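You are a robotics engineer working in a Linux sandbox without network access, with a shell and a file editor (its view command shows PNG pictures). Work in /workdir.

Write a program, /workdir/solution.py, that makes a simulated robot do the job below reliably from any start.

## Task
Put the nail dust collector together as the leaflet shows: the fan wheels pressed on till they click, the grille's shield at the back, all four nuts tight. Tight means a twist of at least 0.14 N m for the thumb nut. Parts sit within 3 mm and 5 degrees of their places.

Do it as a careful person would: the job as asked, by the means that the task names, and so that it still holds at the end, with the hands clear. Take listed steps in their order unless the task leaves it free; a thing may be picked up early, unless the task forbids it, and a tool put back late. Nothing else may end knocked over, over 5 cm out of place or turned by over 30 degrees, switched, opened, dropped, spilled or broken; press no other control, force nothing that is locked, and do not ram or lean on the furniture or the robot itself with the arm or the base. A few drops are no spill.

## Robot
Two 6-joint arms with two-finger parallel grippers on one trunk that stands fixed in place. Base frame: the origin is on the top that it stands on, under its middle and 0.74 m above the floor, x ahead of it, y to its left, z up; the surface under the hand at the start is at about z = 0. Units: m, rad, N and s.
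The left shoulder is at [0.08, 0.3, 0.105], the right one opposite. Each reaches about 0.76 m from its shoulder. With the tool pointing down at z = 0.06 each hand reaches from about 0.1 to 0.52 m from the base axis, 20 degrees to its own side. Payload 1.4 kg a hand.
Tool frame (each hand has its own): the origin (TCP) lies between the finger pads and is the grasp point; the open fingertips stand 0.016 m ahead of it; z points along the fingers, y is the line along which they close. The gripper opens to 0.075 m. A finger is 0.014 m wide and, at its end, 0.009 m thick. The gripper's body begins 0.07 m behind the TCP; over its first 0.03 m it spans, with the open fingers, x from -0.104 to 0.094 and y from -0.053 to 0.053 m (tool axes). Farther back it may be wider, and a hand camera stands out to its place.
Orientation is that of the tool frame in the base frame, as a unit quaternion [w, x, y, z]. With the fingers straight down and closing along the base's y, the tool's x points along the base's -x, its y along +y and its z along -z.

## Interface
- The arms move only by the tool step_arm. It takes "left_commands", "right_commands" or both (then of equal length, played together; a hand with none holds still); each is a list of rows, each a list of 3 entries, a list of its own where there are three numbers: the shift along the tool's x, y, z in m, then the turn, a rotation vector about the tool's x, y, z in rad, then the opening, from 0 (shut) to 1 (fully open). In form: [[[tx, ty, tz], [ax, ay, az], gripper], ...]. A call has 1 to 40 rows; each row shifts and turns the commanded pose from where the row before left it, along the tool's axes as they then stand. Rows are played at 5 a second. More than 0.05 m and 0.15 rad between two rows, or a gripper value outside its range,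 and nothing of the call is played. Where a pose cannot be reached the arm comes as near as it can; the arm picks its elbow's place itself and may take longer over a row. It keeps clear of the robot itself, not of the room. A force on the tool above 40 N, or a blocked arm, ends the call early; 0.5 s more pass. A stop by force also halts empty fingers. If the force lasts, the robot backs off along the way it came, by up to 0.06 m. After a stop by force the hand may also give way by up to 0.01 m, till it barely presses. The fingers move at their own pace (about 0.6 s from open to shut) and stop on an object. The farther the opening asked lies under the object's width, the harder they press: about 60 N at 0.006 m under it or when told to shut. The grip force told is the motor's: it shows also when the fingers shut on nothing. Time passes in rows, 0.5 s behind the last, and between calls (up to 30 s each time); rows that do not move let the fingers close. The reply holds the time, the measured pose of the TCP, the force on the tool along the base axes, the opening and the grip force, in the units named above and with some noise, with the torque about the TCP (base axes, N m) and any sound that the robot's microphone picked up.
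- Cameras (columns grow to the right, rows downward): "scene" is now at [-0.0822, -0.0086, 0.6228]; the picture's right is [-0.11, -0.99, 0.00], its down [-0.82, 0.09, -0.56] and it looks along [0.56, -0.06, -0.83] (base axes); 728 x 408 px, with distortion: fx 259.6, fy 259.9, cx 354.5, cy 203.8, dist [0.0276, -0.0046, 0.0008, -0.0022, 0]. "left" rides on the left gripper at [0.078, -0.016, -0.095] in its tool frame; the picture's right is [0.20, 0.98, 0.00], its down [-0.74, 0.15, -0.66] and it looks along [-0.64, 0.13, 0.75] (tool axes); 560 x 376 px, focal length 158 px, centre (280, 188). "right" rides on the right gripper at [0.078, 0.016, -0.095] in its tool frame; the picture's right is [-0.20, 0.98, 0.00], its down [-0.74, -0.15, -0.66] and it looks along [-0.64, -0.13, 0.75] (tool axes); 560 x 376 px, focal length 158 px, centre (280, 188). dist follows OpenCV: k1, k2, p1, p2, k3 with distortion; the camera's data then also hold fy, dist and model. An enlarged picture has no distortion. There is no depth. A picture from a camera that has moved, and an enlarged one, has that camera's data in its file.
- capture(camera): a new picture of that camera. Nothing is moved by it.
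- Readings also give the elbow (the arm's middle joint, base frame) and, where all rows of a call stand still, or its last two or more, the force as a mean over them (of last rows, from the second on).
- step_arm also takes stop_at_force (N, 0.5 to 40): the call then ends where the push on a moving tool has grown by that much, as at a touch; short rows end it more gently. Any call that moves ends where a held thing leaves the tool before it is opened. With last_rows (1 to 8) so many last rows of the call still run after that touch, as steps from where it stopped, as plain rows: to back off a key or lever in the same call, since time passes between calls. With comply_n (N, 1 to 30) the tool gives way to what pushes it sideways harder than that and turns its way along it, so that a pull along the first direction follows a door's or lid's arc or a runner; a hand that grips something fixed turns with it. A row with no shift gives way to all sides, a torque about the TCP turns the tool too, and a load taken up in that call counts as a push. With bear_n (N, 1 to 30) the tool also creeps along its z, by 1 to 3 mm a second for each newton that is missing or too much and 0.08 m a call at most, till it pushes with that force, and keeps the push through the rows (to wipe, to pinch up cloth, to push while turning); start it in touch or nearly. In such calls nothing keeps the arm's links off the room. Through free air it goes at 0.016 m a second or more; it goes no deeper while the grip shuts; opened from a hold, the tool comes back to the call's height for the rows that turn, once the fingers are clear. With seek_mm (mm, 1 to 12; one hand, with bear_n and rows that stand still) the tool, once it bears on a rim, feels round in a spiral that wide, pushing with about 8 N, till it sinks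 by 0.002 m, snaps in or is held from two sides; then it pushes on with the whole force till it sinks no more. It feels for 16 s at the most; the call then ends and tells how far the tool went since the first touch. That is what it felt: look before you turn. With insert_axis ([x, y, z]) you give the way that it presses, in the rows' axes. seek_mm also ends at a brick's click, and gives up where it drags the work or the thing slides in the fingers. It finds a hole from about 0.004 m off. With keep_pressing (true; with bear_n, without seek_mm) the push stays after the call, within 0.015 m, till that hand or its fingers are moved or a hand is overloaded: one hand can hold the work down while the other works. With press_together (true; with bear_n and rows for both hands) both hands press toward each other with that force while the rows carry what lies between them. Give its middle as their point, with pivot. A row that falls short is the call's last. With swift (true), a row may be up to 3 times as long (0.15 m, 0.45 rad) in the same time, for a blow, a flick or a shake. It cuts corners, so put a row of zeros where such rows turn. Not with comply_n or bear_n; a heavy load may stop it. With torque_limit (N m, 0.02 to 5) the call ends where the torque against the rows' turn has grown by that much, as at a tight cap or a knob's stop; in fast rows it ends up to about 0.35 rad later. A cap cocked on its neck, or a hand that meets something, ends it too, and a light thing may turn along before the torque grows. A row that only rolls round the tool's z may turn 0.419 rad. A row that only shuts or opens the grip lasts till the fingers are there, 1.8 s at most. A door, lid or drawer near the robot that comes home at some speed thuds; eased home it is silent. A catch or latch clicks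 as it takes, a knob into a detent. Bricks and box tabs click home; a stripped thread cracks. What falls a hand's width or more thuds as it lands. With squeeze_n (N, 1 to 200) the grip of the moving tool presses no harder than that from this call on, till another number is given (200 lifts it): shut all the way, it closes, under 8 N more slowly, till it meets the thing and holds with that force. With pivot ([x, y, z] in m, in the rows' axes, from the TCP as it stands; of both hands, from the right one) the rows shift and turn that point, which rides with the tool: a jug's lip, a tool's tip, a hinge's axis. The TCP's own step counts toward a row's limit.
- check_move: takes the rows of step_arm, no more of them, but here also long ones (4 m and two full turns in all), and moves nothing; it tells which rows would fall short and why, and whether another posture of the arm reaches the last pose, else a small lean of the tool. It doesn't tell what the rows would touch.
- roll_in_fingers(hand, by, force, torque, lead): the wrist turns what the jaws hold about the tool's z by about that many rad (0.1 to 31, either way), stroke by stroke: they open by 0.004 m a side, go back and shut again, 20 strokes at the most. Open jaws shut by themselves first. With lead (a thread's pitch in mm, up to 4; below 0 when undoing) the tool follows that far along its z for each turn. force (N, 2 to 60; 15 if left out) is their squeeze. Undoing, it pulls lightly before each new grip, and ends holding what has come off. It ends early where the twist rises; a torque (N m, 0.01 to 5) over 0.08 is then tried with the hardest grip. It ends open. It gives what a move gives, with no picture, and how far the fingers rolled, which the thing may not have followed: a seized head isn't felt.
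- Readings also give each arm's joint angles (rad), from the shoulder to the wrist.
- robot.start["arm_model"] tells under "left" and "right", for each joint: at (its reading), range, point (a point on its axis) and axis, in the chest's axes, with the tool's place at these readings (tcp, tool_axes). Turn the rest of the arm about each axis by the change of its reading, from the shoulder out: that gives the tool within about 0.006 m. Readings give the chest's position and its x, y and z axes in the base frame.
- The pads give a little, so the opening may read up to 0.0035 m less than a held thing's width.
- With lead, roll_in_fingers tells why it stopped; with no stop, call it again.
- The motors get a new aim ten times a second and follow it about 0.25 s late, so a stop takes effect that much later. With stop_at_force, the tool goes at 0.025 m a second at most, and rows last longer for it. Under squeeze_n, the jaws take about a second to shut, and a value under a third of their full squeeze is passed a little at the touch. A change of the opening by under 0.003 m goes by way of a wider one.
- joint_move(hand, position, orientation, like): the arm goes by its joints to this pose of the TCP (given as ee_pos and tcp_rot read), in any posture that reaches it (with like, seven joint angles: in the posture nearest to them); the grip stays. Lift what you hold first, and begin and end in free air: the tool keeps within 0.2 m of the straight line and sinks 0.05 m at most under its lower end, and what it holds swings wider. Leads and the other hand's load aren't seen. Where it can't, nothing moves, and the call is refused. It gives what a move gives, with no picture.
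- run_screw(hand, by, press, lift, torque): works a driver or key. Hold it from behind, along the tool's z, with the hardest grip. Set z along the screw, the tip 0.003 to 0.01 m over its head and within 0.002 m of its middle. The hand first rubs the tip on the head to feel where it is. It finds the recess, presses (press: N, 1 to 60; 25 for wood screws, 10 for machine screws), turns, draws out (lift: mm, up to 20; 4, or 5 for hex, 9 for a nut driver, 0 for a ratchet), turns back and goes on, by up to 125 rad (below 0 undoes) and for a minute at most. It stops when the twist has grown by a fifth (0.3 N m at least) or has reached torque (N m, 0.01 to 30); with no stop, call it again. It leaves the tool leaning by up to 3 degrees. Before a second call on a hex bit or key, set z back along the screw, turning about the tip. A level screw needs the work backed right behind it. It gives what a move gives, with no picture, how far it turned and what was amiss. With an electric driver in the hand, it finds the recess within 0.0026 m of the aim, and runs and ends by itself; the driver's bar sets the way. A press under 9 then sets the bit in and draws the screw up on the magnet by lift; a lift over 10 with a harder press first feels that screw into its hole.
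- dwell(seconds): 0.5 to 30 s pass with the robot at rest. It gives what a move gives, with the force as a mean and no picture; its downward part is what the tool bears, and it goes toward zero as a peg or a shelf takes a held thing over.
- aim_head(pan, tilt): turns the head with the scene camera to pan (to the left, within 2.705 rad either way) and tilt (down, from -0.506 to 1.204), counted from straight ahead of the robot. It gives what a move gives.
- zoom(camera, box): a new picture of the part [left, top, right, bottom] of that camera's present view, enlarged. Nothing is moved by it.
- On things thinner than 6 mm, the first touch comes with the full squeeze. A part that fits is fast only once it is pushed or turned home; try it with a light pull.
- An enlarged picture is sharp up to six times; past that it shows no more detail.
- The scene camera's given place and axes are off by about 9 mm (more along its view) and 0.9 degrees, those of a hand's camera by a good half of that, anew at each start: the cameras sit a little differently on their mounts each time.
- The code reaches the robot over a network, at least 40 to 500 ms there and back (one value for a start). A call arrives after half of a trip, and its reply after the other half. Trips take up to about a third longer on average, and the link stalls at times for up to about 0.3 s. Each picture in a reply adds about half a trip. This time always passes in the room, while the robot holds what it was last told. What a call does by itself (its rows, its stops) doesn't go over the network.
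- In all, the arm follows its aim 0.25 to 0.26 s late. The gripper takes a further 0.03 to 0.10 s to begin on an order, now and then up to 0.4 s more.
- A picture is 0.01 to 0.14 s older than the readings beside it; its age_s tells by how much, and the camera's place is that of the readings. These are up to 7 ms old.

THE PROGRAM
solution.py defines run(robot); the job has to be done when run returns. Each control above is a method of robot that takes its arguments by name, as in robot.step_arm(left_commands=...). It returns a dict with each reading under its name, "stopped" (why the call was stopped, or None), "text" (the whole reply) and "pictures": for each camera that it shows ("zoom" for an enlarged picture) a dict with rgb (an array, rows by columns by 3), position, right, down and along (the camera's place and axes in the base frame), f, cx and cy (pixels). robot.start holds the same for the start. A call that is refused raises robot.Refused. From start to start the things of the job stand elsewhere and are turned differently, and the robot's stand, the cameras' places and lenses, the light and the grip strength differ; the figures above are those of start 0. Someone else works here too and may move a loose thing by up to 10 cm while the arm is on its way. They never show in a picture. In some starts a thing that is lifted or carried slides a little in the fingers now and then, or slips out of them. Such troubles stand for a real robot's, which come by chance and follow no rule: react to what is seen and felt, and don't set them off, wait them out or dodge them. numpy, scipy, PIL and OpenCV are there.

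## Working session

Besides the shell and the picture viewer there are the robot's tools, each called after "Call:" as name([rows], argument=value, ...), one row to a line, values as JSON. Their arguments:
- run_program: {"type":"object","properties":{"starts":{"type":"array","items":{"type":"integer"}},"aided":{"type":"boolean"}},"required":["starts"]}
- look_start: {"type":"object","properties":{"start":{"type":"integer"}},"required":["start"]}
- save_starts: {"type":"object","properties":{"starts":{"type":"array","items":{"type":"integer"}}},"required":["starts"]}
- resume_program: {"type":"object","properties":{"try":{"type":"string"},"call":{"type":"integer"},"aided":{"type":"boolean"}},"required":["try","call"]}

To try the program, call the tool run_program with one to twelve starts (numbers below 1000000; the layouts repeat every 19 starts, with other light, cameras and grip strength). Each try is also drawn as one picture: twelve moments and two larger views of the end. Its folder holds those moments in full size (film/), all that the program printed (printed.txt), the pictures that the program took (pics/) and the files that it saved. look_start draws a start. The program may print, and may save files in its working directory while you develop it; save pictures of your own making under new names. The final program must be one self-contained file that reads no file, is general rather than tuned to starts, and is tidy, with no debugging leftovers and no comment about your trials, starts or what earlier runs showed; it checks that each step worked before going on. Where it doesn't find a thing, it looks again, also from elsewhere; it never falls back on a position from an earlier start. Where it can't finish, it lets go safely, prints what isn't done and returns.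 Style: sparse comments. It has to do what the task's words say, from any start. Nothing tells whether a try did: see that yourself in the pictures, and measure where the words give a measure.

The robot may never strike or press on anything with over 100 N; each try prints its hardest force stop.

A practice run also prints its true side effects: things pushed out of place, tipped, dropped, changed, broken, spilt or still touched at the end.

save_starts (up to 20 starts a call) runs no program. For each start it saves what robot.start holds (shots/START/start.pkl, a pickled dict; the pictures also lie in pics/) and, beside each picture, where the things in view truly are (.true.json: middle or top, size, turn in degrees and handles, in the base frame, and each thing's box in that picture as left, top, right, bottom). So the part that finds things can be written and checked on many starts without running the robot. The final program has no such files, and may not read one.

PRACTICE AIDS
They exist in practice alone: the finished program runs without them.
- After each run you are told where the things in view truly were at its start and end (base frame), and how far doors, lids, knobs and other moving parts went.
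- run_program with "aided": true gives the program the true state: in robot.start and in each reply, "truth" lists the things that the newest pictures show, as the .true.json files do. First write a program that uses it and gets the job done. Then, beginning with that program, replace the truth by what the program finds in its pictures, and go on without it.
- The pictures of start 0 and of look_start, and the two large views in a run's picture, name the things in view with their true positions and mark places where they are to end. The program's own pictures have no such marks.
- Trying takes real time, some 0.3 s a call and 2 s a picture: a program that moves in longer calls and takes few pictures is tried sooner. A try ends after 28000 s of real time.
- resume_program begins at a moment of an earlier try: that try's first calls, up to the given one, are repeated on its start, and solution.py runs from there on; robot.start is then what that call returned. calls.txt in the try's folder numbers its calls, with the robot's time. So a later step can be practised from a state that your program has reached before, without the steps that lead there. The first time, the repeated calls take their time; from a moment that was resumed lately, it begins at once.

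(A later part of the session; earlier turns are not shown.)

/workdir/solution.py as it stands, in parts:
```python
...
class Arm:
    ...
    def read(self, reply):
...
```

```bash
cd /workdir && sed -n 2101,2460p solution.py
```

```text
                best = quality, seen
            if best[0] > .35 and small or best[0] > GOOD and angle_between(expected, best[1]) < 3 * DEG:
                break
        quality, seen = best
        steady = not loosely and np.linalg.norm((seen - expected)[:3, 3]) < .002
        if quality < (.25 if steady else .35):
            self.put_back()
        self.grip = inv(on_level(seen, np.zeros(3), expected) if small else seen) @ camera
        return view

    def put_back(self):
        thing = self.held
        self.put(self.source)
        thing.doubtful = True
        raise Trouble(f'the {thing.kind} did not go in')

    def sight_case(self, across=.003):
        view = self.arm.look(self.case.corners(), .005)
        held = self.held and self.held.kind
        for across in (across, .012):
            T, quality = self.measure(self.body(), view, across=across, turn=across * 4)
            if quality > GOOD and held != 'grille':
                self.set_case(T)
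                return self.seen @ levelled(inv(self.seen) @ T) if held == 'rest' else T
            if quality > GOOD and apart(T, self.seen) < .009:
                return self.seen
        raise Trouble('the case is not where it was')

    def preview(self, tool):
        """A large part will hide its seat, so the empty hand measures it from the same posture beforehand."""
        q = above(ik(tool), .02)
        self.travel(q)
        self.arm.settle(q, tolerance=2 * MM)
        self.sight_case()
        self.seen = self.sight_case(.0015)

    def posture(self, place, height):
        q = ik(place @ pose(height * UP) @ self.grip, .03)
        if q is None:
            self.put_back()
        return q

    def hover(self, place, rim):
        """Hangs the held part just over a place; returns the shoulder's turn that lowers it to the rim."""
        arm = self.arm
        q = self.posture(place, rim)
        lift = dip(q, .005)
        heights = np.arange(self.height(place) - rim, .015, -.01)
        if len(heights):
            arm.follow([above(q, h) - arm.lag + RUN_UP / 2 for h in heights], .012)
        arm.settle(q - lift, move(inv(self.grip), self.held.shape.sole[::7]), .5 * MM, 6)
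        return lift

    def align(self, seat, rim, bias):
        """Hovers and measures until the part hangs true; returns the seat's place and the turn down to the rim."""
        sole = self.held.shape.sole
        place = self.sight_case() @ seat
        for attempt in range(5):
            lift = self.hover(place @ bias, rim)
            self.sight_held(False)
            place = self.sight_case(.0015) @ seat
            off = move(inv(place @ bias) @ fk(self.arm.q + lift) @ inv(self.grip), sole) - sole
            if self.held.shape.round:
                off = off.mean(0, keepdims=True)
            if np.abs(off[:, :2]).max() < (.6 + .2 * attempt) * MM:
                break
        return place, lift

    def lower(self, place, lift, bottom, stir=True):
        """Lowers the held part as far as it goes; returns its height over the place at the first halt and at the end."""
        arm = self.arm
        wanted = self.height(place) - .012
        arm.play([arm.aim + lift * k for k in (.4, .8, 1.2, 1.6, 2, 2.4)])
        touch = self.height(place)
        if stir and touch > max(wanted + .004, bottom + .002):
            self.stir()
        while self.height(place) - wanted < .004 and wanted > bottom - .002:
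            wanted = max(wanted - .005, bottom - .003)
            arm.follow([self.posture(place, wanted) - arm.lag], .003)
        return touch, self.height(place)

    def stir(self):
        """Presses lightly and circles, so that a part which has caught an edge slides in."""
        arm = self.arm
        start, q = arm.aim, arm.q
        circle = [lead(q, [3 * np.cos(a), 3 * np.sin(a), -3]) * min(a / 2, 1) for a in np.arange(1, 19) * np.pi / 4]
        arm.play([start + step for step in circle] + [start] * 2)

    def slot_in(self, seat, rim, slack):
        grip, home = self.grip, (rim + slack) / 2
        # The rest's pegs are short, so a touch beside them shows how deep it has to go.
        for x, y in [(0, 0), (6, 0), *TRIALS[1:8]] if self.held.kind == 'rest' else TRIALS[:6]:
            bias = flat(x * MM, y * MM)
            place, lift = self.align(seat, rim, bias)
            if angle_between(grip, self.grip) > 7 * DEG:
                return False
            _, height = self.lower(place @ bias, lift, slack, stir=x < 6)
            if x == 6:
                home = height - 4 * MM
            elif height < home:
                return True
            self.arm.follow([self.arm.q, above(self.arm.q, .012)], .008)

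    def slip_on(self, seat, rim, slack):
        """A nut slips some way onto its stud before the thread begins."""
        arm, place = self.arm, self.sight_case() @ seat
        view = self.sight_held(False)
        stud, contrast = find_stud(view, place)
        place = stud if contrast > .12 else place
        for x, y in TRIALS:
            bias = flat(x * MM, y * MM)
            touch, height = self.lower(place @ bias, self.hover(place @ bias, rim), slack)
            nut = arm.tool @ inv(self.grip)
            if height < max(slack + 2 * MM, touch - 4 * MM) and apart(nut, place) < .004:
                self.held.stud = place @ bias
                return True
            # It rests on the stud's tip, which tells its depth in the picture.
            nut = on_level(nut, (arm.tool @ arm.mount)[:3, 3], raised(nut, np.clip(rim - touch, -.004, .004)))
            self.grip = inv(nut) @ arm.tool
            arm.follow([arm.q, above(arm.q, .01)], .008)
            self.check_held()

    def turn_seat(self, seat):
        """The seat, turned as suits the hand best."""
        kind, room = self.held.kind, self.seat_room(self.held)
        cost, place = best_turn(kind, self.case.T @ seat, self.grip, room, 3)
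        if cost == np.inf and angle_between(self.hold, self.grip) < 4 * DEG:
            cost, place = best_turn(kind, self.case.T @ seat, self.hold, room, 3)
        if cost == np.inf:
            self.put_back()
        return inv(self.case.T) @ place

    def insert(self, seat, index):
        arm, thing, kind = self.arm, self.held, self.held.kind
        rim, slack = np.array(SEATS[kind][1:]) * MM
        clear = max(.088 - seat[2, 3], rim + (.022 if kind == 'nut' else .015))
        arm.shift(UP * .03)
        self.sight_held(True)
        for _ in range(3):
            grip, seat = self.grip, self.turn_seat(seat)
            q = above(self.posture(self.case.T @ seat, 0), clear)
            self.travel(q)
            arm.settle(q, tolerance=2 * MM)
            if kind != 'nut':
                self.sight_held(True)
            if angle_between(grip, self.grip) < 3 * DEG:
                break
        arm.heard = ''
        try:
            if not (self.slip_on if kind == 'nut' else self.slot_in)(seat, rim, slack):
                self.put_back()
        except Slipped:
            # From just above its place it may well have fallen in.
            if apart(arm.tool @ inv(self.grip), self.case.T @ seat) > .015:
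                raise
        thing.seat = seat
        self.seated[kind, index] = thing
        self.release(.014 if kind == 'nut' else .006, clear)
        thing.fast = 'snap' in arm.heard if kind == 'wheel' else kind != 'nut'
        if kind != 'nut':
            self.inspect(thing)

    def inspect(self, thing):
        """A part that does not lie flat in its place is taken out again."""
        kind, askew = thing.kind, []
        for _ in range(2):
            case = self.seen if kind == 'grille' else self.sight_case()
            T, quality = self.measure(thing, self.arm.look(thing.corners(), .008), case @ thing.seat, .002, .004, .04, .02)
            off = inv(case @ thing.seat) @ T
            if quality > GOOD and off[2, 3] < (7.5 if kind == 'rest' else 4.6) * MM and lean_of(off) < 4.5 * DEG:
                return
            askew.append(off[2, 3])
            self.arm.shift(UP * .015)
        self.take_out(thing, np.mean(askew))

    def unseat(self, thing):
        self.seated = {step: t for step, t in self.seated.items() if t is not thing}
        thing.seat, thing.fast, thing.doubtful = None, False, True

    def take_out(self, thing, height):
        thing.T = raised(self.case.T @ thing.seat, np.clip(height, 0, .012))
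        self.unseat(thing)
        self.arm.opening = width_of(thing.kind) + .012
        self.travel(above(ik(thing.T @ self.grip, .1), .06))
        if not self.take(thing, thing.T, self.grip):
            raise Trouble(f'the {thing.kind} lies askew in the case')
        self.arm.shift(UP * .025, .005)
        self.put_back()

    def press(self, wheel):
        """Presses on the hub with the shut fingertips; returns whether it clicked."""
        arm = self.arm
        G = pose((wheel.shape.top + TIP) * UP, DOWN)
        q = ik(best_turn('wheel', wheel.T, G, self.room(wheel, -width_of('wheel')), 5)[1] @ G)
        arm.opening, arm.heard = 0, ''
        self.travel(above(q, .035))
        lift = dip(q, .007)
        arm.follow([q - lift + RUN_UP], .015)
        arm.settle(q - lift, [[0, 0, TIP]], MM)
        hover = arm.aim
        arm.play([hover + lift * k for k in (.4, .8, 1.2)])
        for force in (4, 10, 16, 22):
            stopped = arm.play([hover + lift * 1.2 + lead(q, -force * UP)] * 2)
            if stopped or 'snap' in arm.heard:
                break
        arm.follow([q - lift, above(q, .045)], .01)
        return 'snap' in arm.heard

    def click(self, wheel):
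        for _ in range(2):
            if self.press(wheel):
                return
            self.sight_case()
        self.take_out(wheel, .004)

    def seat_room(self, thing):
        if thing.kind == 'rest':
            return Room([], self.fixed, OPEN)
        return self.room(thing, .006, np.arange(4) * .002 + .004 * (thing.kind != 'motor'))

    def free_turns(self, nut):
        """The longest run of holds that take the upright hand clockwise round a nut."""
        room, runs = self.room(nut, .018), [[]]
        for angle in np.arange(0, -4 * np.pi, -.125):
            G = hold('nut', angle, 0) @ pose(-.002 * UP)
            q = ik(nut.T @ G)
            if q is None or abs(q[5]) > 1.8 or room.cost(nut.T @ G) == np.inf:
                runs.append([])
            else:
                runs[-1].append(G)
        return max(runs, key=len)

    def wring(self):
        """The last, slow turn with the hardest grip; a second stop confirms the first."""
        arm = self.arm
        for _ in range(2):
            T = arm.tool
            centre = pose(move(T, [0, 0, .01]))
            path = [ik(centre @ flat(0, 0, -angle) @ inv(centre) @ T, .1) for angle in np.arange(1, 40) * .018]
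            stopped = arm.play([q - arm.error(q) for q in path if q is not None], torque_limit=TIGHT)
            if 'torque' not in (stopped or ''):
                return False
        return True

    def tighten(self, nut):
        """Runs a nut down its stud stroke by stroke, and wrings it tight."""
        arm, holds = self.arm, self.free_turns(nut)
        if len(holds) < 8:
            raise Trouble('there is no room to turn the nut')
        arm.opening, snug, misses = .038, False, 0
        start = ik(raised(nut.T, THREAD) @ holds[0], .1)
        self.travel(above(start, .03))
        arm.settle(above(start, .02), tolerance=2 * MM)
        base = self.sight_case(.002) @ nut.seat
        if nut.stud is not None and apart(nut.stud, base) < .005:
            base[:2, 3] = nut.stud[:2, 3]
        nut.stud = None
        for count in range(int(75 / (.125 * len(holds))) + 8):
            left = max(THREAD - PITCH * nut.turned / 2 / np.pi, 0)
            place = levelled(base, base[2, 3] + left - MM)
            path = np.array([ik(place @ G, .1) for G in holds])
            arm.settle(path[0], tolerance=(2 if count else 1.5) * MM)
            arm.play([arm.reading])
            arm.grip(0, 200 if snug else 25)
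            missed = abs(arm.gap - width_of('nut')) > .004
            if missed:
                misses += 1
            elif not snug:
                options = dict(torque_limit=.1) if left < MM else {}
                snug = 'torque' in (arm.glide(path + [lead(q, -2 * UP * (nut.turned < 6)) for q in path], **options) or '')
            elif self.wring():
                arm.grip(.038)
                arm.shift(UP * .04)
                return
            else:
                snug = False
            reached = int(np.argmin(np.abs(path[:, 5] - arm.q[5])))
            nut.turned += .125 * reached
            astray = apart(place @ holds[reached], arm.tool) > .0035
            arm.grip(.038)
            if misses > 2:
                arm.shift(UP * .02)
                base = self.sight_case() @ nut.seat
                if find_stud(arm.look(nut.corners(base), .015), base)[1] > .12:
                    self.unseat(nut)
                raise Trouble('the fingers miss the nut')
            back = path[reached::-2] + RUN_UP * np.linspace(0, .5, reached // 2 + 1)[:, None]
            arm.play([q - arm.error(q) for q in back], swift=True)
            if count % 5 == 4:
                arm.resync()
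            if missed or astray:
                arm.settle(path[0], tolerance=2 * MM)
                base = self.sight_case(.002) @ nut.seat
        raise Trouble('the nut does not get tight')

    def step(self, kind, index):
        if (kind, index) not in self.seated:
            seat = pose(np.array(SEATS[kind][0][index]) * MM)
            self.fetch(kind, seat)
            self.insert(seat, index)
        thing = self.seated[kind, index]
        if not thing.fast:
            (self.click if kind == 'wheel' else self.tighten)(thing)
            thing.fast = True

    def prepare(self):
        self.survey()
        if not self.case.doubtful:
            self.calibrate(3 if self.calibration.sights else 5)
            self.survey(anchored=True)
        self.retrieve()
        self.move_case()
        self.ready = True

    def let_go(self):
        """Sets down what the hand holds and lifts it clear."""
        arm = self.arm
        with suppress(Trouble):
            if self.holding():
                self.put(self.source)
        if self.holding():
            arm.shift(-UP * .25, stop_at_force=8)
            self.release()
        elif self.held is not None:
            # What has slipped out lies on whatever is under the hand.
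            T = arm.tool @ inv(self.grip)
            self.held.T = levelled(T, min(Relief(self.others()).at(move(T, self.held.shape.sole)).max(), .068))
        self.held = None
        arm.grip(min(arm.gap + .006, OPEN))
        arm.shift(UP * .04)
        arm.resync()

    def todo(self):
        return [step for step in ORDER if step not in self.seated or not self.seated[step].fast]

    def work(self):
        while self.todo() and self.troubles < 6:
            try:
                if self.troubles:
                    self.let_go()
                if not self.ready:
                    self.prepare()
                else:
                    if self.troubles:
                        self.survey()
                    self.step(*self.todo()[0])
                self.troubles, self.ghosts, self.refused = 0, [], []
            except Exception as trouble:
                print(f'Trying again: {trouble}')
                self.troubles += 1
        try:
            self.let_go()
            self.travel(PARK)
        except Exception as trouble:
            print(f'The arm is not parked: {trouble}')
        print('Not done: ' + ', '.join(f'{kind} {index + 1}' for kind, index in self.todo()) if self.todo() else 'Done.')


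def run(robot):
    Job(robot).work()
```

```bash
cd /workdir && cp solution.py bak/solution_final_051.py && python3 -c "import ast;ast.parse(open('solution.py').read())" && python3 -c "import solution" && md5sum solution.py
```

```text
19e5205071afd7d6e11c6984de5c0b6d  solution.py
```

Call:
run_program(starts=[128,129,130,131,132,133,134,135,136,137,138,139], aided=false)

```text
start 128: the program ran to its end; ended at 2273 s after 1084 calls; force stops 0; side effects: none; picture: runs/051_start128/film.png
truly, at the start (base frame, m): dust collector case middle [0.469, -0.226, 0.041], turned 133.0 degrees; fan motor middle [0.206, -0.113, 0.014], turned 93.0 degrees; pleated filter middle [0.554, -0.407, 0.011], turned 163.0 degrees; fan motor middle [0.274, -0.181, 0.014], turned -69.0 degrees; pleated filter middle [0.659, -0.499, 0.011], turned -52.0 degrees; fan guard middle [0.532, -0.581, 0.011], turned 120.0 degrees; top grille middle [0.337, -0.4, 0.014], turned 129.0 degrees; wrist rest middle [0.691, -0.36, 0.018], turned 120.0 degrees; fan wheel middle [0.154, -0.18, 0.008], turned 146.0 degrees; fan wheel middle [0.255, 0.022, 0.008], turned 43.0 degrees; thumb nut middle [0.33, -0.114, 0.008], turned 41.0 degrees; thumb nut middle [0.381, -0.099, 0.008], turned -66.0 degrees; thumb nut middle [0.324, -0.05, 0.008], turned -58.0 degrees; thumb nut middle [0.232, 0.133, 0.008], turned -48.0 degrees; bamboo tray middle [0.252, 0.426, 0.015], turned 45.0 degrees; dust collector leaflet middle [0.231, -0.583, 0.133], turned 139.0 degrees
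truly, at the end (base frame, m): dust collector case middle [0.367, -0.125, 0.041], turned 120.0 degrees; pleated filter middle [0.364, -0.177, 0.056], turned -59.0 degrees; pleated filter middle [0.321, -0.102, 0.056], turned -60.0 degrees; fan guard middle [0.341, -0.14, 0.053], turned 120.0 degrees; top grille middle [0.342, -0.139, 0.081], turned 120.0 degrees; wrist rest middle [0.416, -0.096, 0.063], turned -60.0 degrees; thumb nut middle [0.422, -0.206, 0.078], turned -88.0 degrees; thumb nut middle [0.323, -0.037, 0.078], turned 101.0 degrees; thumb nut middle [0.359, -0.242, 0.078], turned -131.0 degrees; thumb nut middle [0.261, -0.073, 0.078], turned -13.0 degrees; bamboo tray middle [0.252, 0.426, 0.015], turned 45.0 degrees
Done.

start 129: the program ran to its end; ended at 2271 s after 1337 calls; force stops 0; side effects: none; picture: runs/051_start129/film.png
truly, at the start (base frame, m): dust collector case middle [0.539, -0.298, 0.041], turned 138.0 degrees; fan motor middle [0.334, -0.225, 0.014], turned -37.0 degrees; pleated filter middle [0.687, -0.483, 0.011], turned -48.0 degrees; fan motor middle [0.217, -0.22, 0.014], turned -24.0 degrees; pleated filter middle [0.744, -0.596, 0.011], turned 150.0 degrees; fan guard middle [0.605, -0.701, 0.011], turned 146.0 degrees; top grille middle [0.417, -0.479, 0.014], turned 124.0 degrees; wrist rest middle [0.787, -0.444, 0.018], turned 135.0 degrees; fan wheel middle [0.295, -0.329, 0.008], turned 177.0 degrees; fan wheel middle [0.238, -0.082, 0.008], turned -149.0 degrees; thumb nut middle [0.43, -0.192, 0.008], turned -53.0 degrees; thumb nut middle [0.373, -0.151, 0.008], turned -24.0 degrees; thumb nut middle [0.402, -0.065, 0.008], turned 76.0 degrees; thumb nut middle [0.311,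 -0.158, 0.008], turned 174.0 degrees; bamboo tray middle [0.323, 0.356, 0.015], turned 45.0 degrees; dust collector leaflet middle [0.296, -0.646, 0.133], turned 135.0 degrees
truly, at the end (base frame, m): dust collector case middle [0.246, -0.021, 0.041], turned 144.0 degrees; pleated filter middle [0.263, -0.071, 0.056], turned 144.0 degrees; pleated filter middle [0.193, -0.02, 0.056], turned -36.0 degrees; fan guard middle [0.229, -0.044, 0.053], turned -36.0 degrees; top grille middle [0.23, -0.046, 0.081], turned 145.0 degrees; wrist rest middle [0.28, 0.025, 0.063], turned -36.0 degrees; thumb nut middle [0.17, 0.042, 0.078], turned -21.0 degrees; thumb nut middle [0.33, -0.073, 0.078], turned -6.0 degrees; thumb nut middle [0.128, -0.017, 0.078], turned 125.0 degrees; thumb nut middle [0.288, -0.131, 0.078], turned 156.0 degrees; bamboo tray middle [0.323, 0.356, 0.015], turned 45.0 degrees
Trying again: the nut did not go in
Done.

start 130: the program ran to its end; ended at 1206 s after 750 calls; force stops 0; side effects: none; picture: runs/051_start130/film.png
truly, at the start (base frame, m): dust collector case middle [0.538, -0.288, 0.041], turned -138.0 degrees; fan motor middle [0.464, -0.183, 0.014], turned -55.0 degrees; pleated filter middle [0.636, -0.51, 0.011], turned -27.0 degrees; fan motor middle [0.257, -0.109, 0.014], turned -3.0 degrees; pleated filter middle [0.741, -0.655, 0.011], turned -137.0 degrees; fan guard middle [0.516, -0.742, 0.011], turned -83.0 degrees; top grille middle [0.397, -0.466, 0.014], turned 122.0 degrees; wrist rest middle [0.746, -0.404, 0.018], turned 140.0 degrees; fan wheel middle [0.187, -0.298, 0.008], turned 151.0 degrees; fan wheel middle [0.116, -0.185, 0.008], turned -117.0 degrees; thumb nut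 middle [0.335, -0.12, 0.008], turned 156.0 degrees; thumb nut middle [0.398, -0.119, 0.008], turned 0.0 degrees; thumb nut middle [0.444, -0.058, 0.008], turned -28.0 degrees; thumb nut middle [0.153, -0.112, 0.008], turned -179.0 degrees; bamboo tray middle [0.323, 0.356, 0.015], turned 45.0 degrees; dust collector leaflet middle [0.224, -0.56, 0.133], turned 135.0 degrees
truly, at the end (base frame, m): dust collector case middle [0.245, -0.049, 0.041], turned 147.0 degrees; fan motor middle [0.464, -0.181, 0.014], turned -49.0 degrees; pleated filter middle [0.636, -0.51, 0.011], turned -27.0 degrees; fan motor middle [0.266, -0.097, 0.021], turned -83.0 degrees; pleated filter middle [0.741, -0.655, 0.011], turned -137.0 degrees; fan guard middle [0.516, -0.742, 0.011], turned -83.0 degrees; top grille middle [0.397, -0.466, 0.014], turned 122.0 degrees; wrist rest middle [0.746, -0.404, 0.018], turned 140.0 degrees; fan wheel middle [0.187, -0.298, 0.008], turned 151.0 degrees; fan wheel middle [0.116, -0.185, 0.008], turned -117.0 degrees; thumb nut middle [0.331, -0.264, 0.008], turned 111.0 degrees; thumb nut middle [0.398, -0.119, 0.008], turned 0.0 degrees; thumb nut middle [0.444, -0.058, 0.008], turned -28.0 degrees; thumb nut middle [0.153, -0.112, 0.008], turned -179.0 degrees; bamboo tray middle [0.323, 0.356, 0.015], turned 45.0 degrees
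Trying again: the fingers do not get round the motor
Trying again: there is no room for the motor
Trying again: the motor is not where it was
Trying again: the motor did not go in
Trying again: the motor did not go in
Trying again: the motor did not go in
Not done: motor 1, motor 2, wheel 1, wheel 2, guard 1, filter 1, filter 2, grille 1, nut 1, nut 2, nut 3, nut 4, rest 1

start 131: the program ran to its end; ended at 1863 s after 1023 calls; force stops 0; side effects: none; picture: runs/051_start131/film.png
truly, at the start (base frame, m): dust collector case middle [0.555, -0.28, 0.041], turned -44.0 degrees; fan motor middle [0.347, -0.239, 0.014], turned -19.0 degrees; pleated filter middle [0.611, -0.485, 0.011], turned 144.0 degrees; fan motor middle [0.264, 0.062, 0.014], turned -173.0 degrees; pleated filter middle [0.722, -0.597, 0.011], turned -37.0 degrees; fan guard middle [0.584, -0.678, 0.011], turned 137.0 degrees; top grille middle [0.399, -0.463, 0.014], turned 134.0 degrees; wrist rest middle [0.723, -0.44, 0.018], turned 140.0 degrees; fan wheel middle [0.247, -0.321, 0.008], turned 160.0 degrees; fan wheel middle [0.182, -0.206, 0.008], turned 158.0 degrees; thumb nut middle [0.433, -0.179, 0.008], turned 4.0 degrees; thumb nut middle [0.356, -0.095, 0.008], turned 30.0 degrees; thumb nut middle [0.405, -0.132, 0.008], turned 144.0 degrees; thumb nut middle [0.366, -0.024, 0.008], turned 82.0 degrees; bamboo tray middle [0.323, 0.356, 0.015], turned 45.0 degrees; dust collector leaflet middle [0.205, -0.556, 0.133], turned 125.0 degrees
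truly, at the end (base frame, m): dust collector case middle [0.245, -0.081, 0.041], turned -40.0 degrees; pleated filter middle [0.23, -0.031, 0.056], turned -40.0 degrees; pleated filter middle [0.295, -0.086, 0.056], turned 140.0 degrees; fan guard middle [0.264, -0.057, 0.053], turned 140.0 degrees; top grille middle [0.264, -0.058, 0.081], turned -40.0 degrees; wrist rest middle [0.208, -0.124, 0.063], turned -40.0 degrees; thumb nut middle [0.212, 0.033, 0.078], turned -11.0 degrees; thumb nut middle [0.362, -0.094, 0.078], turned -48.0 degrees; thumb nut middle [0.166, -0.022, 0.078], turned -95.0 degrees; thumb nut middle [0.315, -0.149, 0.078], turned 46.0 degrees; bamboo tray middle [0.323, 0.356, 0.015], turned 45.0 degrees
Done.

start 132: the program ran to its end; ended at 2006 s after 1183 calls; force stops 0; side effects: none; picture: runs/051_start132/film.png
truly, at the start (base frame, m): dust collector case middle [0.475, -0.272, 0.041], turned 136.0 degrees; fan motor middle [0.233, -0.043, 0.014], turned -86.0 degrees; pleated filter middle [0.604, -0.419, 0.011], turned -92.0 degrees; fan motor middle [0.343, -0.08, 0.014], turned -175.0 degrees; pleated filter middle [0.715, -0.522, 0.011], turned 147.0 degrees; fan guard middle [0.555, -0.591, 0.011], turned 134.0 degrees; top grille middle [0.363, -0.386, 0.014], turned 135.0 degrees; wrist rest middle [0.738, -0.402, 0.018], turned 133.0 degrees; fan wheel middle [0.244, -0.233, 0.008], turned 164.0 degrees; fan wheel middle [0.146, -0.16, 0.008], turned 115.0 degrees; thumb nut middle [0.435, -0.096, 0.008], turned -134.0 degrees; thumb nut middle [0.377, -0.14, 0.008], turned 65.0 degrees; thumb nut middle [0.395, -0.052, 0.008], turned -142.0 degrees; thumb nut middle [0.105, -0.063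, 0.008], turned 100.0 degrees; bamboo tray middle [0.288, 0.391, 0.015], turned 45.0 degrees; dust collector leaflet middle [0.294, -0.578, 0.133], turned 140.0 degrees
truly, at the end (base frame, m): dust collector case middle [0.25, -0.03, 0.041], turned 145.0 degrees; pleated filter middle [0.269, -0.08, 0.056], turned -35.0 degrees; pleated filter middle [0.195, -0.029, 0.056], turned -35.0 degrees; fan guard middle [0.232, -0.054, 0.053], turned -35.0 degrees; top grille middle [0.234, -0.053, 0.081], turned 145.0 degrees; wrist rest middle [0.283, 0.016, 0.063], turned -34.0 degrees; thumb nut middle [0.173, 0.031, 0.078], turned -114.0 degrees; thumb nut middle [0.293, -0.139, 0.078], turned 62.0 degrees; thumb nut middle [0.132, -0.028, 0.078], turned -146.0 degrees; thumb nut middle [0.334, -0.08, 0.078], turned 53.0 degrees; bamboo tray middle [0.288, 0.391, 0.015], turned 45.0 degrees
Done.

start 133: the program ran to its end; ended at 1788 s after 1037 calls; force stops 0; side effects: none; picture: runs/051_start133/film.png
truly, at the start (base frame, m): dust collector case middle [0.462, -0.209, 0.041], turned 126.0 degrees; fan motor middle [0.199, 0.094, 0.014], turned -146.0 degrees; pleated filter middle [0.559, -0.426, 0.011], turned 159.0 degrees; fan motor middle [0.414, -0.035, 0.014], turned -135.0 degrees; pleated filter middle [0.664, -0.529, 0.011], turned -85.0 degrees; fan guard middle [0.527, -0.61, 0.011], turned 111.0 degrees; top grille middle [0.3, -0.36, 0.014], turned 141.0 degrees; wrist rest middle [0.699, -0.346, 0.018], turned -41.0 degrees; fan wheel middle [0.222, -0.117, 0.008], turned -24.0 degrees; fan wheel middle [0.022, -0.155, 0.008], turned -162.0 degrees; thumb nut middle [0.325, -0.113, 0.008], turned 148.0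 degrees; thumb nut middle [0.347, -0.068, 0.008], turned 141.0 degrees; thumb nut middle [0.302, -0.003, 0.008], turned -36.0 degrees; thumb nut middle [0.202, -0.018, 0.008], turned -24.0 degrees; bamboo tray middle [0.252, 0.426, 0.015], turned 45.0 degrees; dust collector leaflet middle [0.198, -0.566, 0.133], turned 130.0 degrees
truly, at the end (base frame, m): dust collector case middle [0.319, -0.122, 0.041], turned 124.0 degrees; pleated filter middle [0.317, -0.174, 0.056], turned -56.0 degrees; fan motor middle [0.27, -0.102, 0.021], turned 138.0 degrees; pleated filter middle [0.269, -0.101, 0.056], turned -56.0 degrees; fan guard middle [0.294, -0.137, 0.053], turned 124.0 degrees; top grille middle [0.295, -0.137, 0.081], turned 124.0 degrees; wrist rest middle [0.367, -0.09, 0.063], turned 124.0 degrees; thumb nut middle [0.27, -0.037, 0.078], turned 6.0 degrees; thumb nut middle [0.21, -0.076, 0.078], turned 67.0 degrees; thumb nut middle [0.379, -0.2, 0.078], turned -57.0 degrees; thumb nut middle [0.319, -0.24, 0.078], turned -168.0 degrees; bamboo tray middle [0.252, 0.426, 0.015], turned 45.0 degrees
Done.

start 134: the program ran to its end; ended at 1944 s after 1191 calls; force stops 0; side effects: none; picture: runs/051_start134/film.png
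truly, at the start (base frame, m): dust collector case middle [0.48, -0.216, 0.041], turned 142.0 degrees; pleated filter middle [0.565, -0.407, 0.011], turned 146.0 degrees; fan motor middle [0.332, -0.06, 0.014], turned 15.0 degrees; pleated filter middle [0.656, -0.507, 0.011], turned -151.0 degrees; fan guard middle [0.518, -0.565, 0.011], turned 131.0 degrees; top grille middle [0.345, -0.354, 0.014], turned 137.0 degrees; wrist rest middle [0.683, -0.349, 0.018], turned -55.0 degrees; fan wheel middle [0.171, -0.205, 0.008], turned 132.0 degrees; fan wheel middle [0.099, -0.039, 0.008], turned 136.0 degrees; thumb nut middle [0.39, -0.093, 0.008], turned 75.0 degrees; thumb nut middle [0.282, -0.213, 0.008], turned 42.0 degrees; thumb nut middle [0.304, 0.033, 0.008], turned 163.0 degrees; thumb nut middle [0.18, -0.008, 0.008], turned 98.0 degrees; bamboo tray middle [0.252, 0.426, 0.015], turned 45.0 degrees; dust collector leaflet middle [0.249, -0.604, 0.133], turned 134.0 degrees
truly, at the end (base frame, m): dust collector case middle [0.318, -0.086, 0.041], turned 142.0 degrees; pleated filter middle [0.333, -0.137, 0.056], turned -38.0 degrees; pleated filter middle [0.265, -0.082, 0.056], turned -38.0 degrees; fan guard middle [0.299, -0.109, 0.053], turned -38.0 degrees; top grille middle [0.301, -0.11, 0.081], turned 142.0 degrees; wrist rest middle [0.353, -0.041, 0.063], turned -38.0 degrees; thumb nut middle [0.201, -0.077, 0.078], turned -3.0 degrees; thumb nut middle [0.399, -0.142, 0.078], turned 50.0 degrees; thumb nut middle [0.246, -0.02, 0.078], turned -105.0 degrees; thumb nut middle [0.355, -0.198, 0.078], turned -26.0 degrees; bamboo tray middle [0.252, 0.426, 0.015], turned 45.0 degrees
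Done.

start 135: the program ran to its end; ended at 1712 s after 993 calls; force stops 0; side effects: none; picture: runs/051_start135/film.png
truly, at the start (base frame, m): dust collector case middle [0.486, -0.269, 0.041], turned 143.0 degrees; fan motor middle [0.291, 0.009, 0.014], turned -33.0 degrees; fan motor middle [0.264, -0.107, 0.014], turned -133.0 degrees; pleated filter middle [0.657, -0.524, 0.011], turned 145.0 degrees; fan guard middle [0.486, -0.584, 0.011], turned -54.0 degrees; top grille middle [0.317, -0.406, 0.014], turned 141.0 degrees; wrist rest middle [0.713, -0.428, 0.018], turned 135.0 degrees; fan wheel middle [0.19, -0.23, 0.008], turned -34.0 degrees; fan wheel middle [0.063, -0.103, 0.008], turned -21.0 degrees; thumb nut middle [0.348, -0.121, 0.008], turned -135.0 degrees; thumb nut middle [0.403, -0.017, 0.008], turned 113.0 degrees; thumb nut middle [0.231, -0.154, 0.008], turned -58.0 degrees; thumb nut middle [0.171, -0.094, 0.008], turned 83.0 degrees; bamboo tray middle [0.288, 0.391, 0.015], turned 45.0 degrees; dust collector leaflet middle [0.242, -0.609, 0.133], turned 132.0 degrees
truly, at the end (base frame, m): dust collector case middle [0.392, -0.182, 0.041], turned 111.0 degrees; pleated filter middle [0.379, -0.233, 0.056], turned -69.0 degrees; pleated filter middle [0.348, -0.152, 0.056], turned -69.0 degrees; fan guard middle [0.363, -0.193, 0.053], turned 111.0 degrees; top grille middle [0.365, -0.192, 0.081], turned 111.0 degrees; wrist rest middle [0.445, -0.162, 0.063], turned -69.0 degrees; thumb nut middle [0.363, -0.088, 0.078], turned -152.0 degrees; thumb nut middle [0.296, -0.113, 0.078], turned 51.0 degrees; thumb nut middle [0.365, -0.297, 0.078], turned 157.0 degrees; thumb nut middle [0.433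, -0.271, 0.078], turned -13.0 degrees; bamboo tray middle [0.288, 0.391, 0.015], turned 45.0 degrees
Trying again: the arm does not get there
Done.

start 136: the program ran to its end; ended at 2797 s after 1388 calls; force stops 0; side effects: none; picture: runs/051_start136/film.png
truly, at the start (base frame, m): dust collector case middle [0.529, -0.285, 0.041], turned 146.0 degrees; fan motor middle [0.243, 0.053, 0.014], turned -135.0 degrees; pleated filter middle [0.593, -0.497, 0.011], turned 135.0 degrees; fan motor middle [0.265, -0.099, 0.014], turned 34.0 degrees; pleated filter middle [0.687, -0.575, 0.011], turned 94.0 degrees; fan guard middle [0.537, -0.699, 0.011], turned -3.0 degrees; top grille middle [0.371, -0.415, 0.014], turned 152.0 degrees; fan wheel middle [0.292, -0.178, 0.008], turned 49.0 degrees; fan wheel middle [0.191, -0.235, 0.008], turned 115.0 degrees; thumb nut middle [0.429, -0.101, 0.008], turned -160.0 degrees; thumb nut middle [0.357, -0.127, 0.008], turned -96.0 degrees; thumb nut middle [0.254, -0.033, 0.008], turned -1.0 degrees; thumb nut middle [0.302, 0.06, 0.008], turned -150.0 degrees; bamboo tray middle [0.323, 0.356, 0.015], turned 45.0 degrees; dust collector leaflet middle [0.206, -0.545, 0.133], turned 132.0 degrees
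truly, at the end (base frame, m): dust collector case middle [0.217, -0.073, 0.041], turned 144.0 degrees; pleated filter middle [0.234, -0.123, 0.056], turned -36.0 degrees; pleated filter middle [0.163, -0.072, 0.056], turned 144.0 degrees; fan guard middle [0.199, -0.098, 0.053], turned -36.0 degrees; top grille middle [0.2, -0.097, 0.081], turned 144.0 degrees; wrist rest middle [0.25, -0.027, 0.063], turned 144.0 degrees; thumb nut middle [0.3, -0.125, 0.078], turned -176.0 degrees; thumb nut middle [0.099, -0.069, 0.078], turned -93.0 degrees; thumb nut middle [0.258, -0.184, 0.078], turned -57.0 degrees; thumb nut middle [0.141, -0.011, 0.078], turned -158.0 degrees; bamboo tray middle [0.323, 0.356, 0.015], turned 45.0 degrees
Trying again: the filter did not go in
Done.

start 137: the program ran to its end; ended at 1993 s after 1032 calls; force stops 0; side effects: none; picture: runs/051_start137/film.png
truly, at the start (base frame, m): dust collector case middle [0.461, -0.188, 0.041], turned 130.0 degrees; fan motor middle [0.155, -0.123, 0.014], turned -17.0 degrees; pleated filter middle [0.543, -0.391, 0.011], turned -160.0 degrees; fan motor middle [0.08, -0.149, 0.014], turned -118.0 degrees; pleated filter middle [0.651, -0.527, 0.011], turned -152.0 degrees; fan guard middle [0.47, -0.523, 0.011], turned -35.0 degrees; top grille middle [0.308, -0.373, 0.014], turned 132.0 degrees; wrist rest middle [0.713, -0.387, 0.018], turned 152.0 degrees; fan wheel middle [0.201, -0.213, 0.008], turned -135.0 degrees; fan wheel middle [0.267, -0.107, 0.008], turned 37.0 degrees; thumb nut middle [0.367, -0.026, 0.008], turned 163.0 degrees; thumb nut middle [0.34, 0.017, 0.008], turned 134.0 degrees; thumb nut middle [0.337, -0.074, 0.008], turned -140.0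 degrees; thumb nut middle [0.188, 0.023, 0.008], turned 50.0 degrees; bamboo tray middle [0.252, 0.426, 0.015], turned 45.0 degrees; dust collector leaflet middle [0.197, -0.565, 0.133], turned 130.0 degrees
truly, at the end (base frame, m): dust collector case middle [0.364, -0.162, 0.041], turned 127.0 degrees; pleated filter middle [0.367, -0.216, 0.056], turned -53.0 degrees; pleated filter middle [0.314, -0.145, 0.056], turned -53.0 degrees; fan guard middle [0.34, -0.179, 0.053], turned -53.0 degrees; top grille middle [0.342, -0.179, 0.081], turned 127.0 degrees; wrist rest middle [0.41, -0.127, 0.063], turned 127.0 degrees; thumb nut middle [0.371, -0.279, 0.078], turned 39.0 degrees; thumb nut middle [0.253, -0.123, 0.078], turned 87.0 degrees; thumb nut middle [0.429, -0.236, 0.078], turned 126.0 degrees; thumb nut middle [0.311, -0.08, 0.078], turned -10.0 degrees; bamboo tray middle [0.252, 0.426, 0.015], turned 45.0 degrees
Done.

start 138: the program ran to its end; ended at 1807 s after 1030 calls; force stops 0; side effects: none; picture: runs/051_start138/film.png
truly, at the start (base frame, m): dust collector case middle [0.542, -0.262, 0.041], turned 134.0 degrees; fan motor middle [0.195, 0.016, 0.014], turned -92.0 degrees; pleated filter middle [0.621, -0.45, 0.011], turned 84.0 degrees; fan motor middle [0.186, -0.192, 0.014], turned -61.0 degrees; pleated filter middle [0.697, -0.561, 0.011], turned 101.0 degrees; fan guard middle [0.575, -0.661, 0.011], turned -40.0 degrees; top grille middle [0.38, -0.424, 0.014], turned 144.0 degrees; wrist rest middle [0.736, -0.425, 0.018], turned -47.0 degrees; fan wheel middle [0.303, -0.247, 0.008], turned -61.0 degrees; fan wheel middle [0.276, -0.069, 0.008], turned 49.0 degrees; thumb nut middle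 [0.412, -0.166, 0.008], turned 49.0 degrees; thumb nut middle [0.325, -0.129, 0.008], turned -129.0 degrees; thumb nut middle [0.369, -0.057, 0.008], turned -12.0 degrees; thumb nut middle [0.426, -0.091, 0.008], turned -173.0 degrees; bamboo tray middle [0.323, 0.356, 0.015], turned 45.0 degrees; dust collector leaflet middle [0.298, -0.664, 0.133], turned 132.0 degrees
truly, at the end (base frame, m): dust collector case middle [0.275, -0.044, 0.041], turned 139.0 degrees; pleated filter middle [0.288, -0.095, 0.056], turned 140.0 degrees; pleated filter middle [0.222, -0.039, 0.056], turned 139.0 degrees; fan guard middle [0.255, -0.066, 0.053], turned 139.0 degrees; top grille middle [0.256, -0.066, 0.081], turned 139.0 degrees; wrist rest middle [0.312, -0.001, 0.063], turned 139.0 degrees; thumb nut middle [0.307, -0.157, 0.078], turned 40.0 degrees; thumb nut middle [0.204, 0.025, 0.078], turned 152.0 degrees; thumb nut middle [0.353, -0.103, 0.078], turned -45.0 degrees; thumb nut middle [0.158, -0.03, 0.078], turned -117.0 degrees; bamboo tray middle [0.323, 0.356, 0.015], turned 45.0 degrees
Done.

start 139: the program ran to its end; ended at 1881 s after 1035 calls; force stops 0; side effects: none; picture: runs/051_start139/film.png
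truly, at the start (base frame, m): dust collector case middle [0.546, -0.279, 0.041], turned 142.0 degrees; fan motor middle [0.339, -0.228, 0.014], turned 154.0 degrees; fan motor middle [0.268, -0.21, 0.014], turned -57.0 degrees; pleated filter middle [0.534, -0.533, 0.011], turned 49.0 degrees; fan guard middle [0.562, -0.698, 0.011], turned 25.0 degrees; top grille middle [0.371, -0.426, 0.014], turned 146.0 degrees; wrist rest middle [0.756, -0.564, 0.018], turned 92.0 degrees; fan wheel middle [0.209, -0.328, 0.008], turned 145.0 degrees; fan wheel middle [0.132, -0.116, 0.008], turned 110.0 degrees; thumb nut middle [0.464, -0.134, 0.008], turned 174.0 degrees; thumb nut middle [0.374, -0.183, 0.008], turned 75.0 degrees; thumb nut middle [0.349, -0.083, 0.008], turned 41.0 degrees; thumb nut middle [0.27, -0.044, 0.008], turned 110.0 degrees; bamboo tray middle [0.323, 0.356, 0.015], turned 45.0 degrees; dust collector leaflet middle [0.228, -0.588, 0.133], turned 134.0 degrees
truly, at the end (base frame, m): dust collector case middle [0.273, -0.046, 0.041], turned 141.0 degrees; pleated filter middle [0.221, -0.043, 0.056], turned 141.0 degrees; pleated filter middle [0.289, -0.098, 0.056], turned 141.0 degrees; fan guard middle [0.255, -0.069, 0.053], turned 141.0 degrees; top grille middle [0.255, -0.068, 0.081], turned 141.0 degrees; wrist rest middle [0.309, -0.002, 0.063], turned 141.0 degrees; thumb nut middle [0.155, -0.035, 0.078], turned 153.0 degrees; thumb nut middle [0.201, 0.021, 0.078], turned 101.0 degrees; thumb nut middle [0.307, -0.159, 0.078], turned -87.0 degrees; thumb nut middle [0.353, -0.103, 0.078], turned 105.0 degrees; bamboo tray middle [0.323, 0.356, 0.015], turned 45.0 degrees
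Done.
```

```bash
cd /workdir && cat dev/chk.py && python3 dev/chk.py <<'E'
128 367 -125 120 364 -177 321 -102 341 -140 342 -139 416 -96
129 246 -21 144 263 -71 193 -20 229 -44 230 -46 280 25
131 245 -81 -40 230 -31 295 -86 264 -57 264 -58 208 -124
132 250 -30 145 269 -80 195 -29 232 -54 234 -53 283 16
133 319 -122 124 317 -174 269 -101 294 -137 295 -137 367 -90
134 318 -86 142 333 -137 265 -82 299 -109 301 -110 353 -41
135 392 -182 111 379 -233 348 -152 363 -193 365 -192 445 -162
136 217 -73 144 234 -123 163 -72 199 -98 200 -97 250 -27
137 364 -162 127 367 -216 314 -145 340 -179 342 -179 410 -127
138 275 -44 139 288 -95 222 -39 255 -66 256 -66 312 -1
139 273 -46 141 221 -43 289 -98 255 -69 255 -68 309 -2
E
ls runs/051_start130 runs/051_start130/pics | head -30; ls runs/051_start130/pics | wc -l; head -5 runs/051_start128/calls.txt | cut -c1-300; grep -c . runs/051_start128/calls.txt
```

```text
import numpy as np,sys
# rows: start, case x y yaw, filters, guard, grille, rest  (mm)
def check(rows):
    for r in rows.strip().split('\n'):
        s,*v=map(float,r.split());c=np.array(v[:2]);a=np.radians(v[2]);R=np.array([[np.cos(a),np.sin(a)],[-np.sin(a),np.cos(a)]])
        P=(np.reshape(v[3:],(-1,2))-c)@R.T;P[:2,0]=np.abs(P[:2,0])
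        off=P-[[43.6,29.5],[43.6,29.5],[0,29.5],[0,28.5],[0,-57]]
        print(int(s),np.linalg.norm(off,axis=1).round(1))
check(sys.stdin.read())
128 [0.9 1.3 0.5 0.4 0.6]
129 [1.1 0.9 0.9 2.1 0.5]
131 [0.8 2.4 1.4 1.4 0.8]
132 [0.9 2.4 1.1 0.5 0.8]
133 [2.  1.8 1.6 1.  0.8]
134 [1.5 0.6 0.9 1.6 0.1]
135 [1.1 0.8 1.5 0.4 0.5]
136 [1.1 1.6 1.3 1.  0.5]
137 [1.5 0.2 0.9 0.8 0.8]
138 [0.6 1.5 0.7 0.6 0.4]
139 [1.6 1.8 0.6 0.2 0.3]
runs/051_start130:
calls.txt
film
film.png
pics
printed.txt
solution.py

runs/051_start130/pics:
000_left.json
000_left.png
000_right.json
000_right.png
000_scene.json
000_scene.png
004_scene.json
004_scene.png
005_zoom.json
005_zoom.png
006_zoom.json
006_zoom.png
007_zoom.json
007_zoom.png
008_zoom.json
008_zoom.png
009_zoom.json
009_zoom.png
010_zoom.json
010_zoom.png
017_right.json
388
1 5.8 s step_arm
2 7.3 s aim_head
3 7.7 s capture
4 8.4 s zoom
5 9.0 s zoom
1084
```

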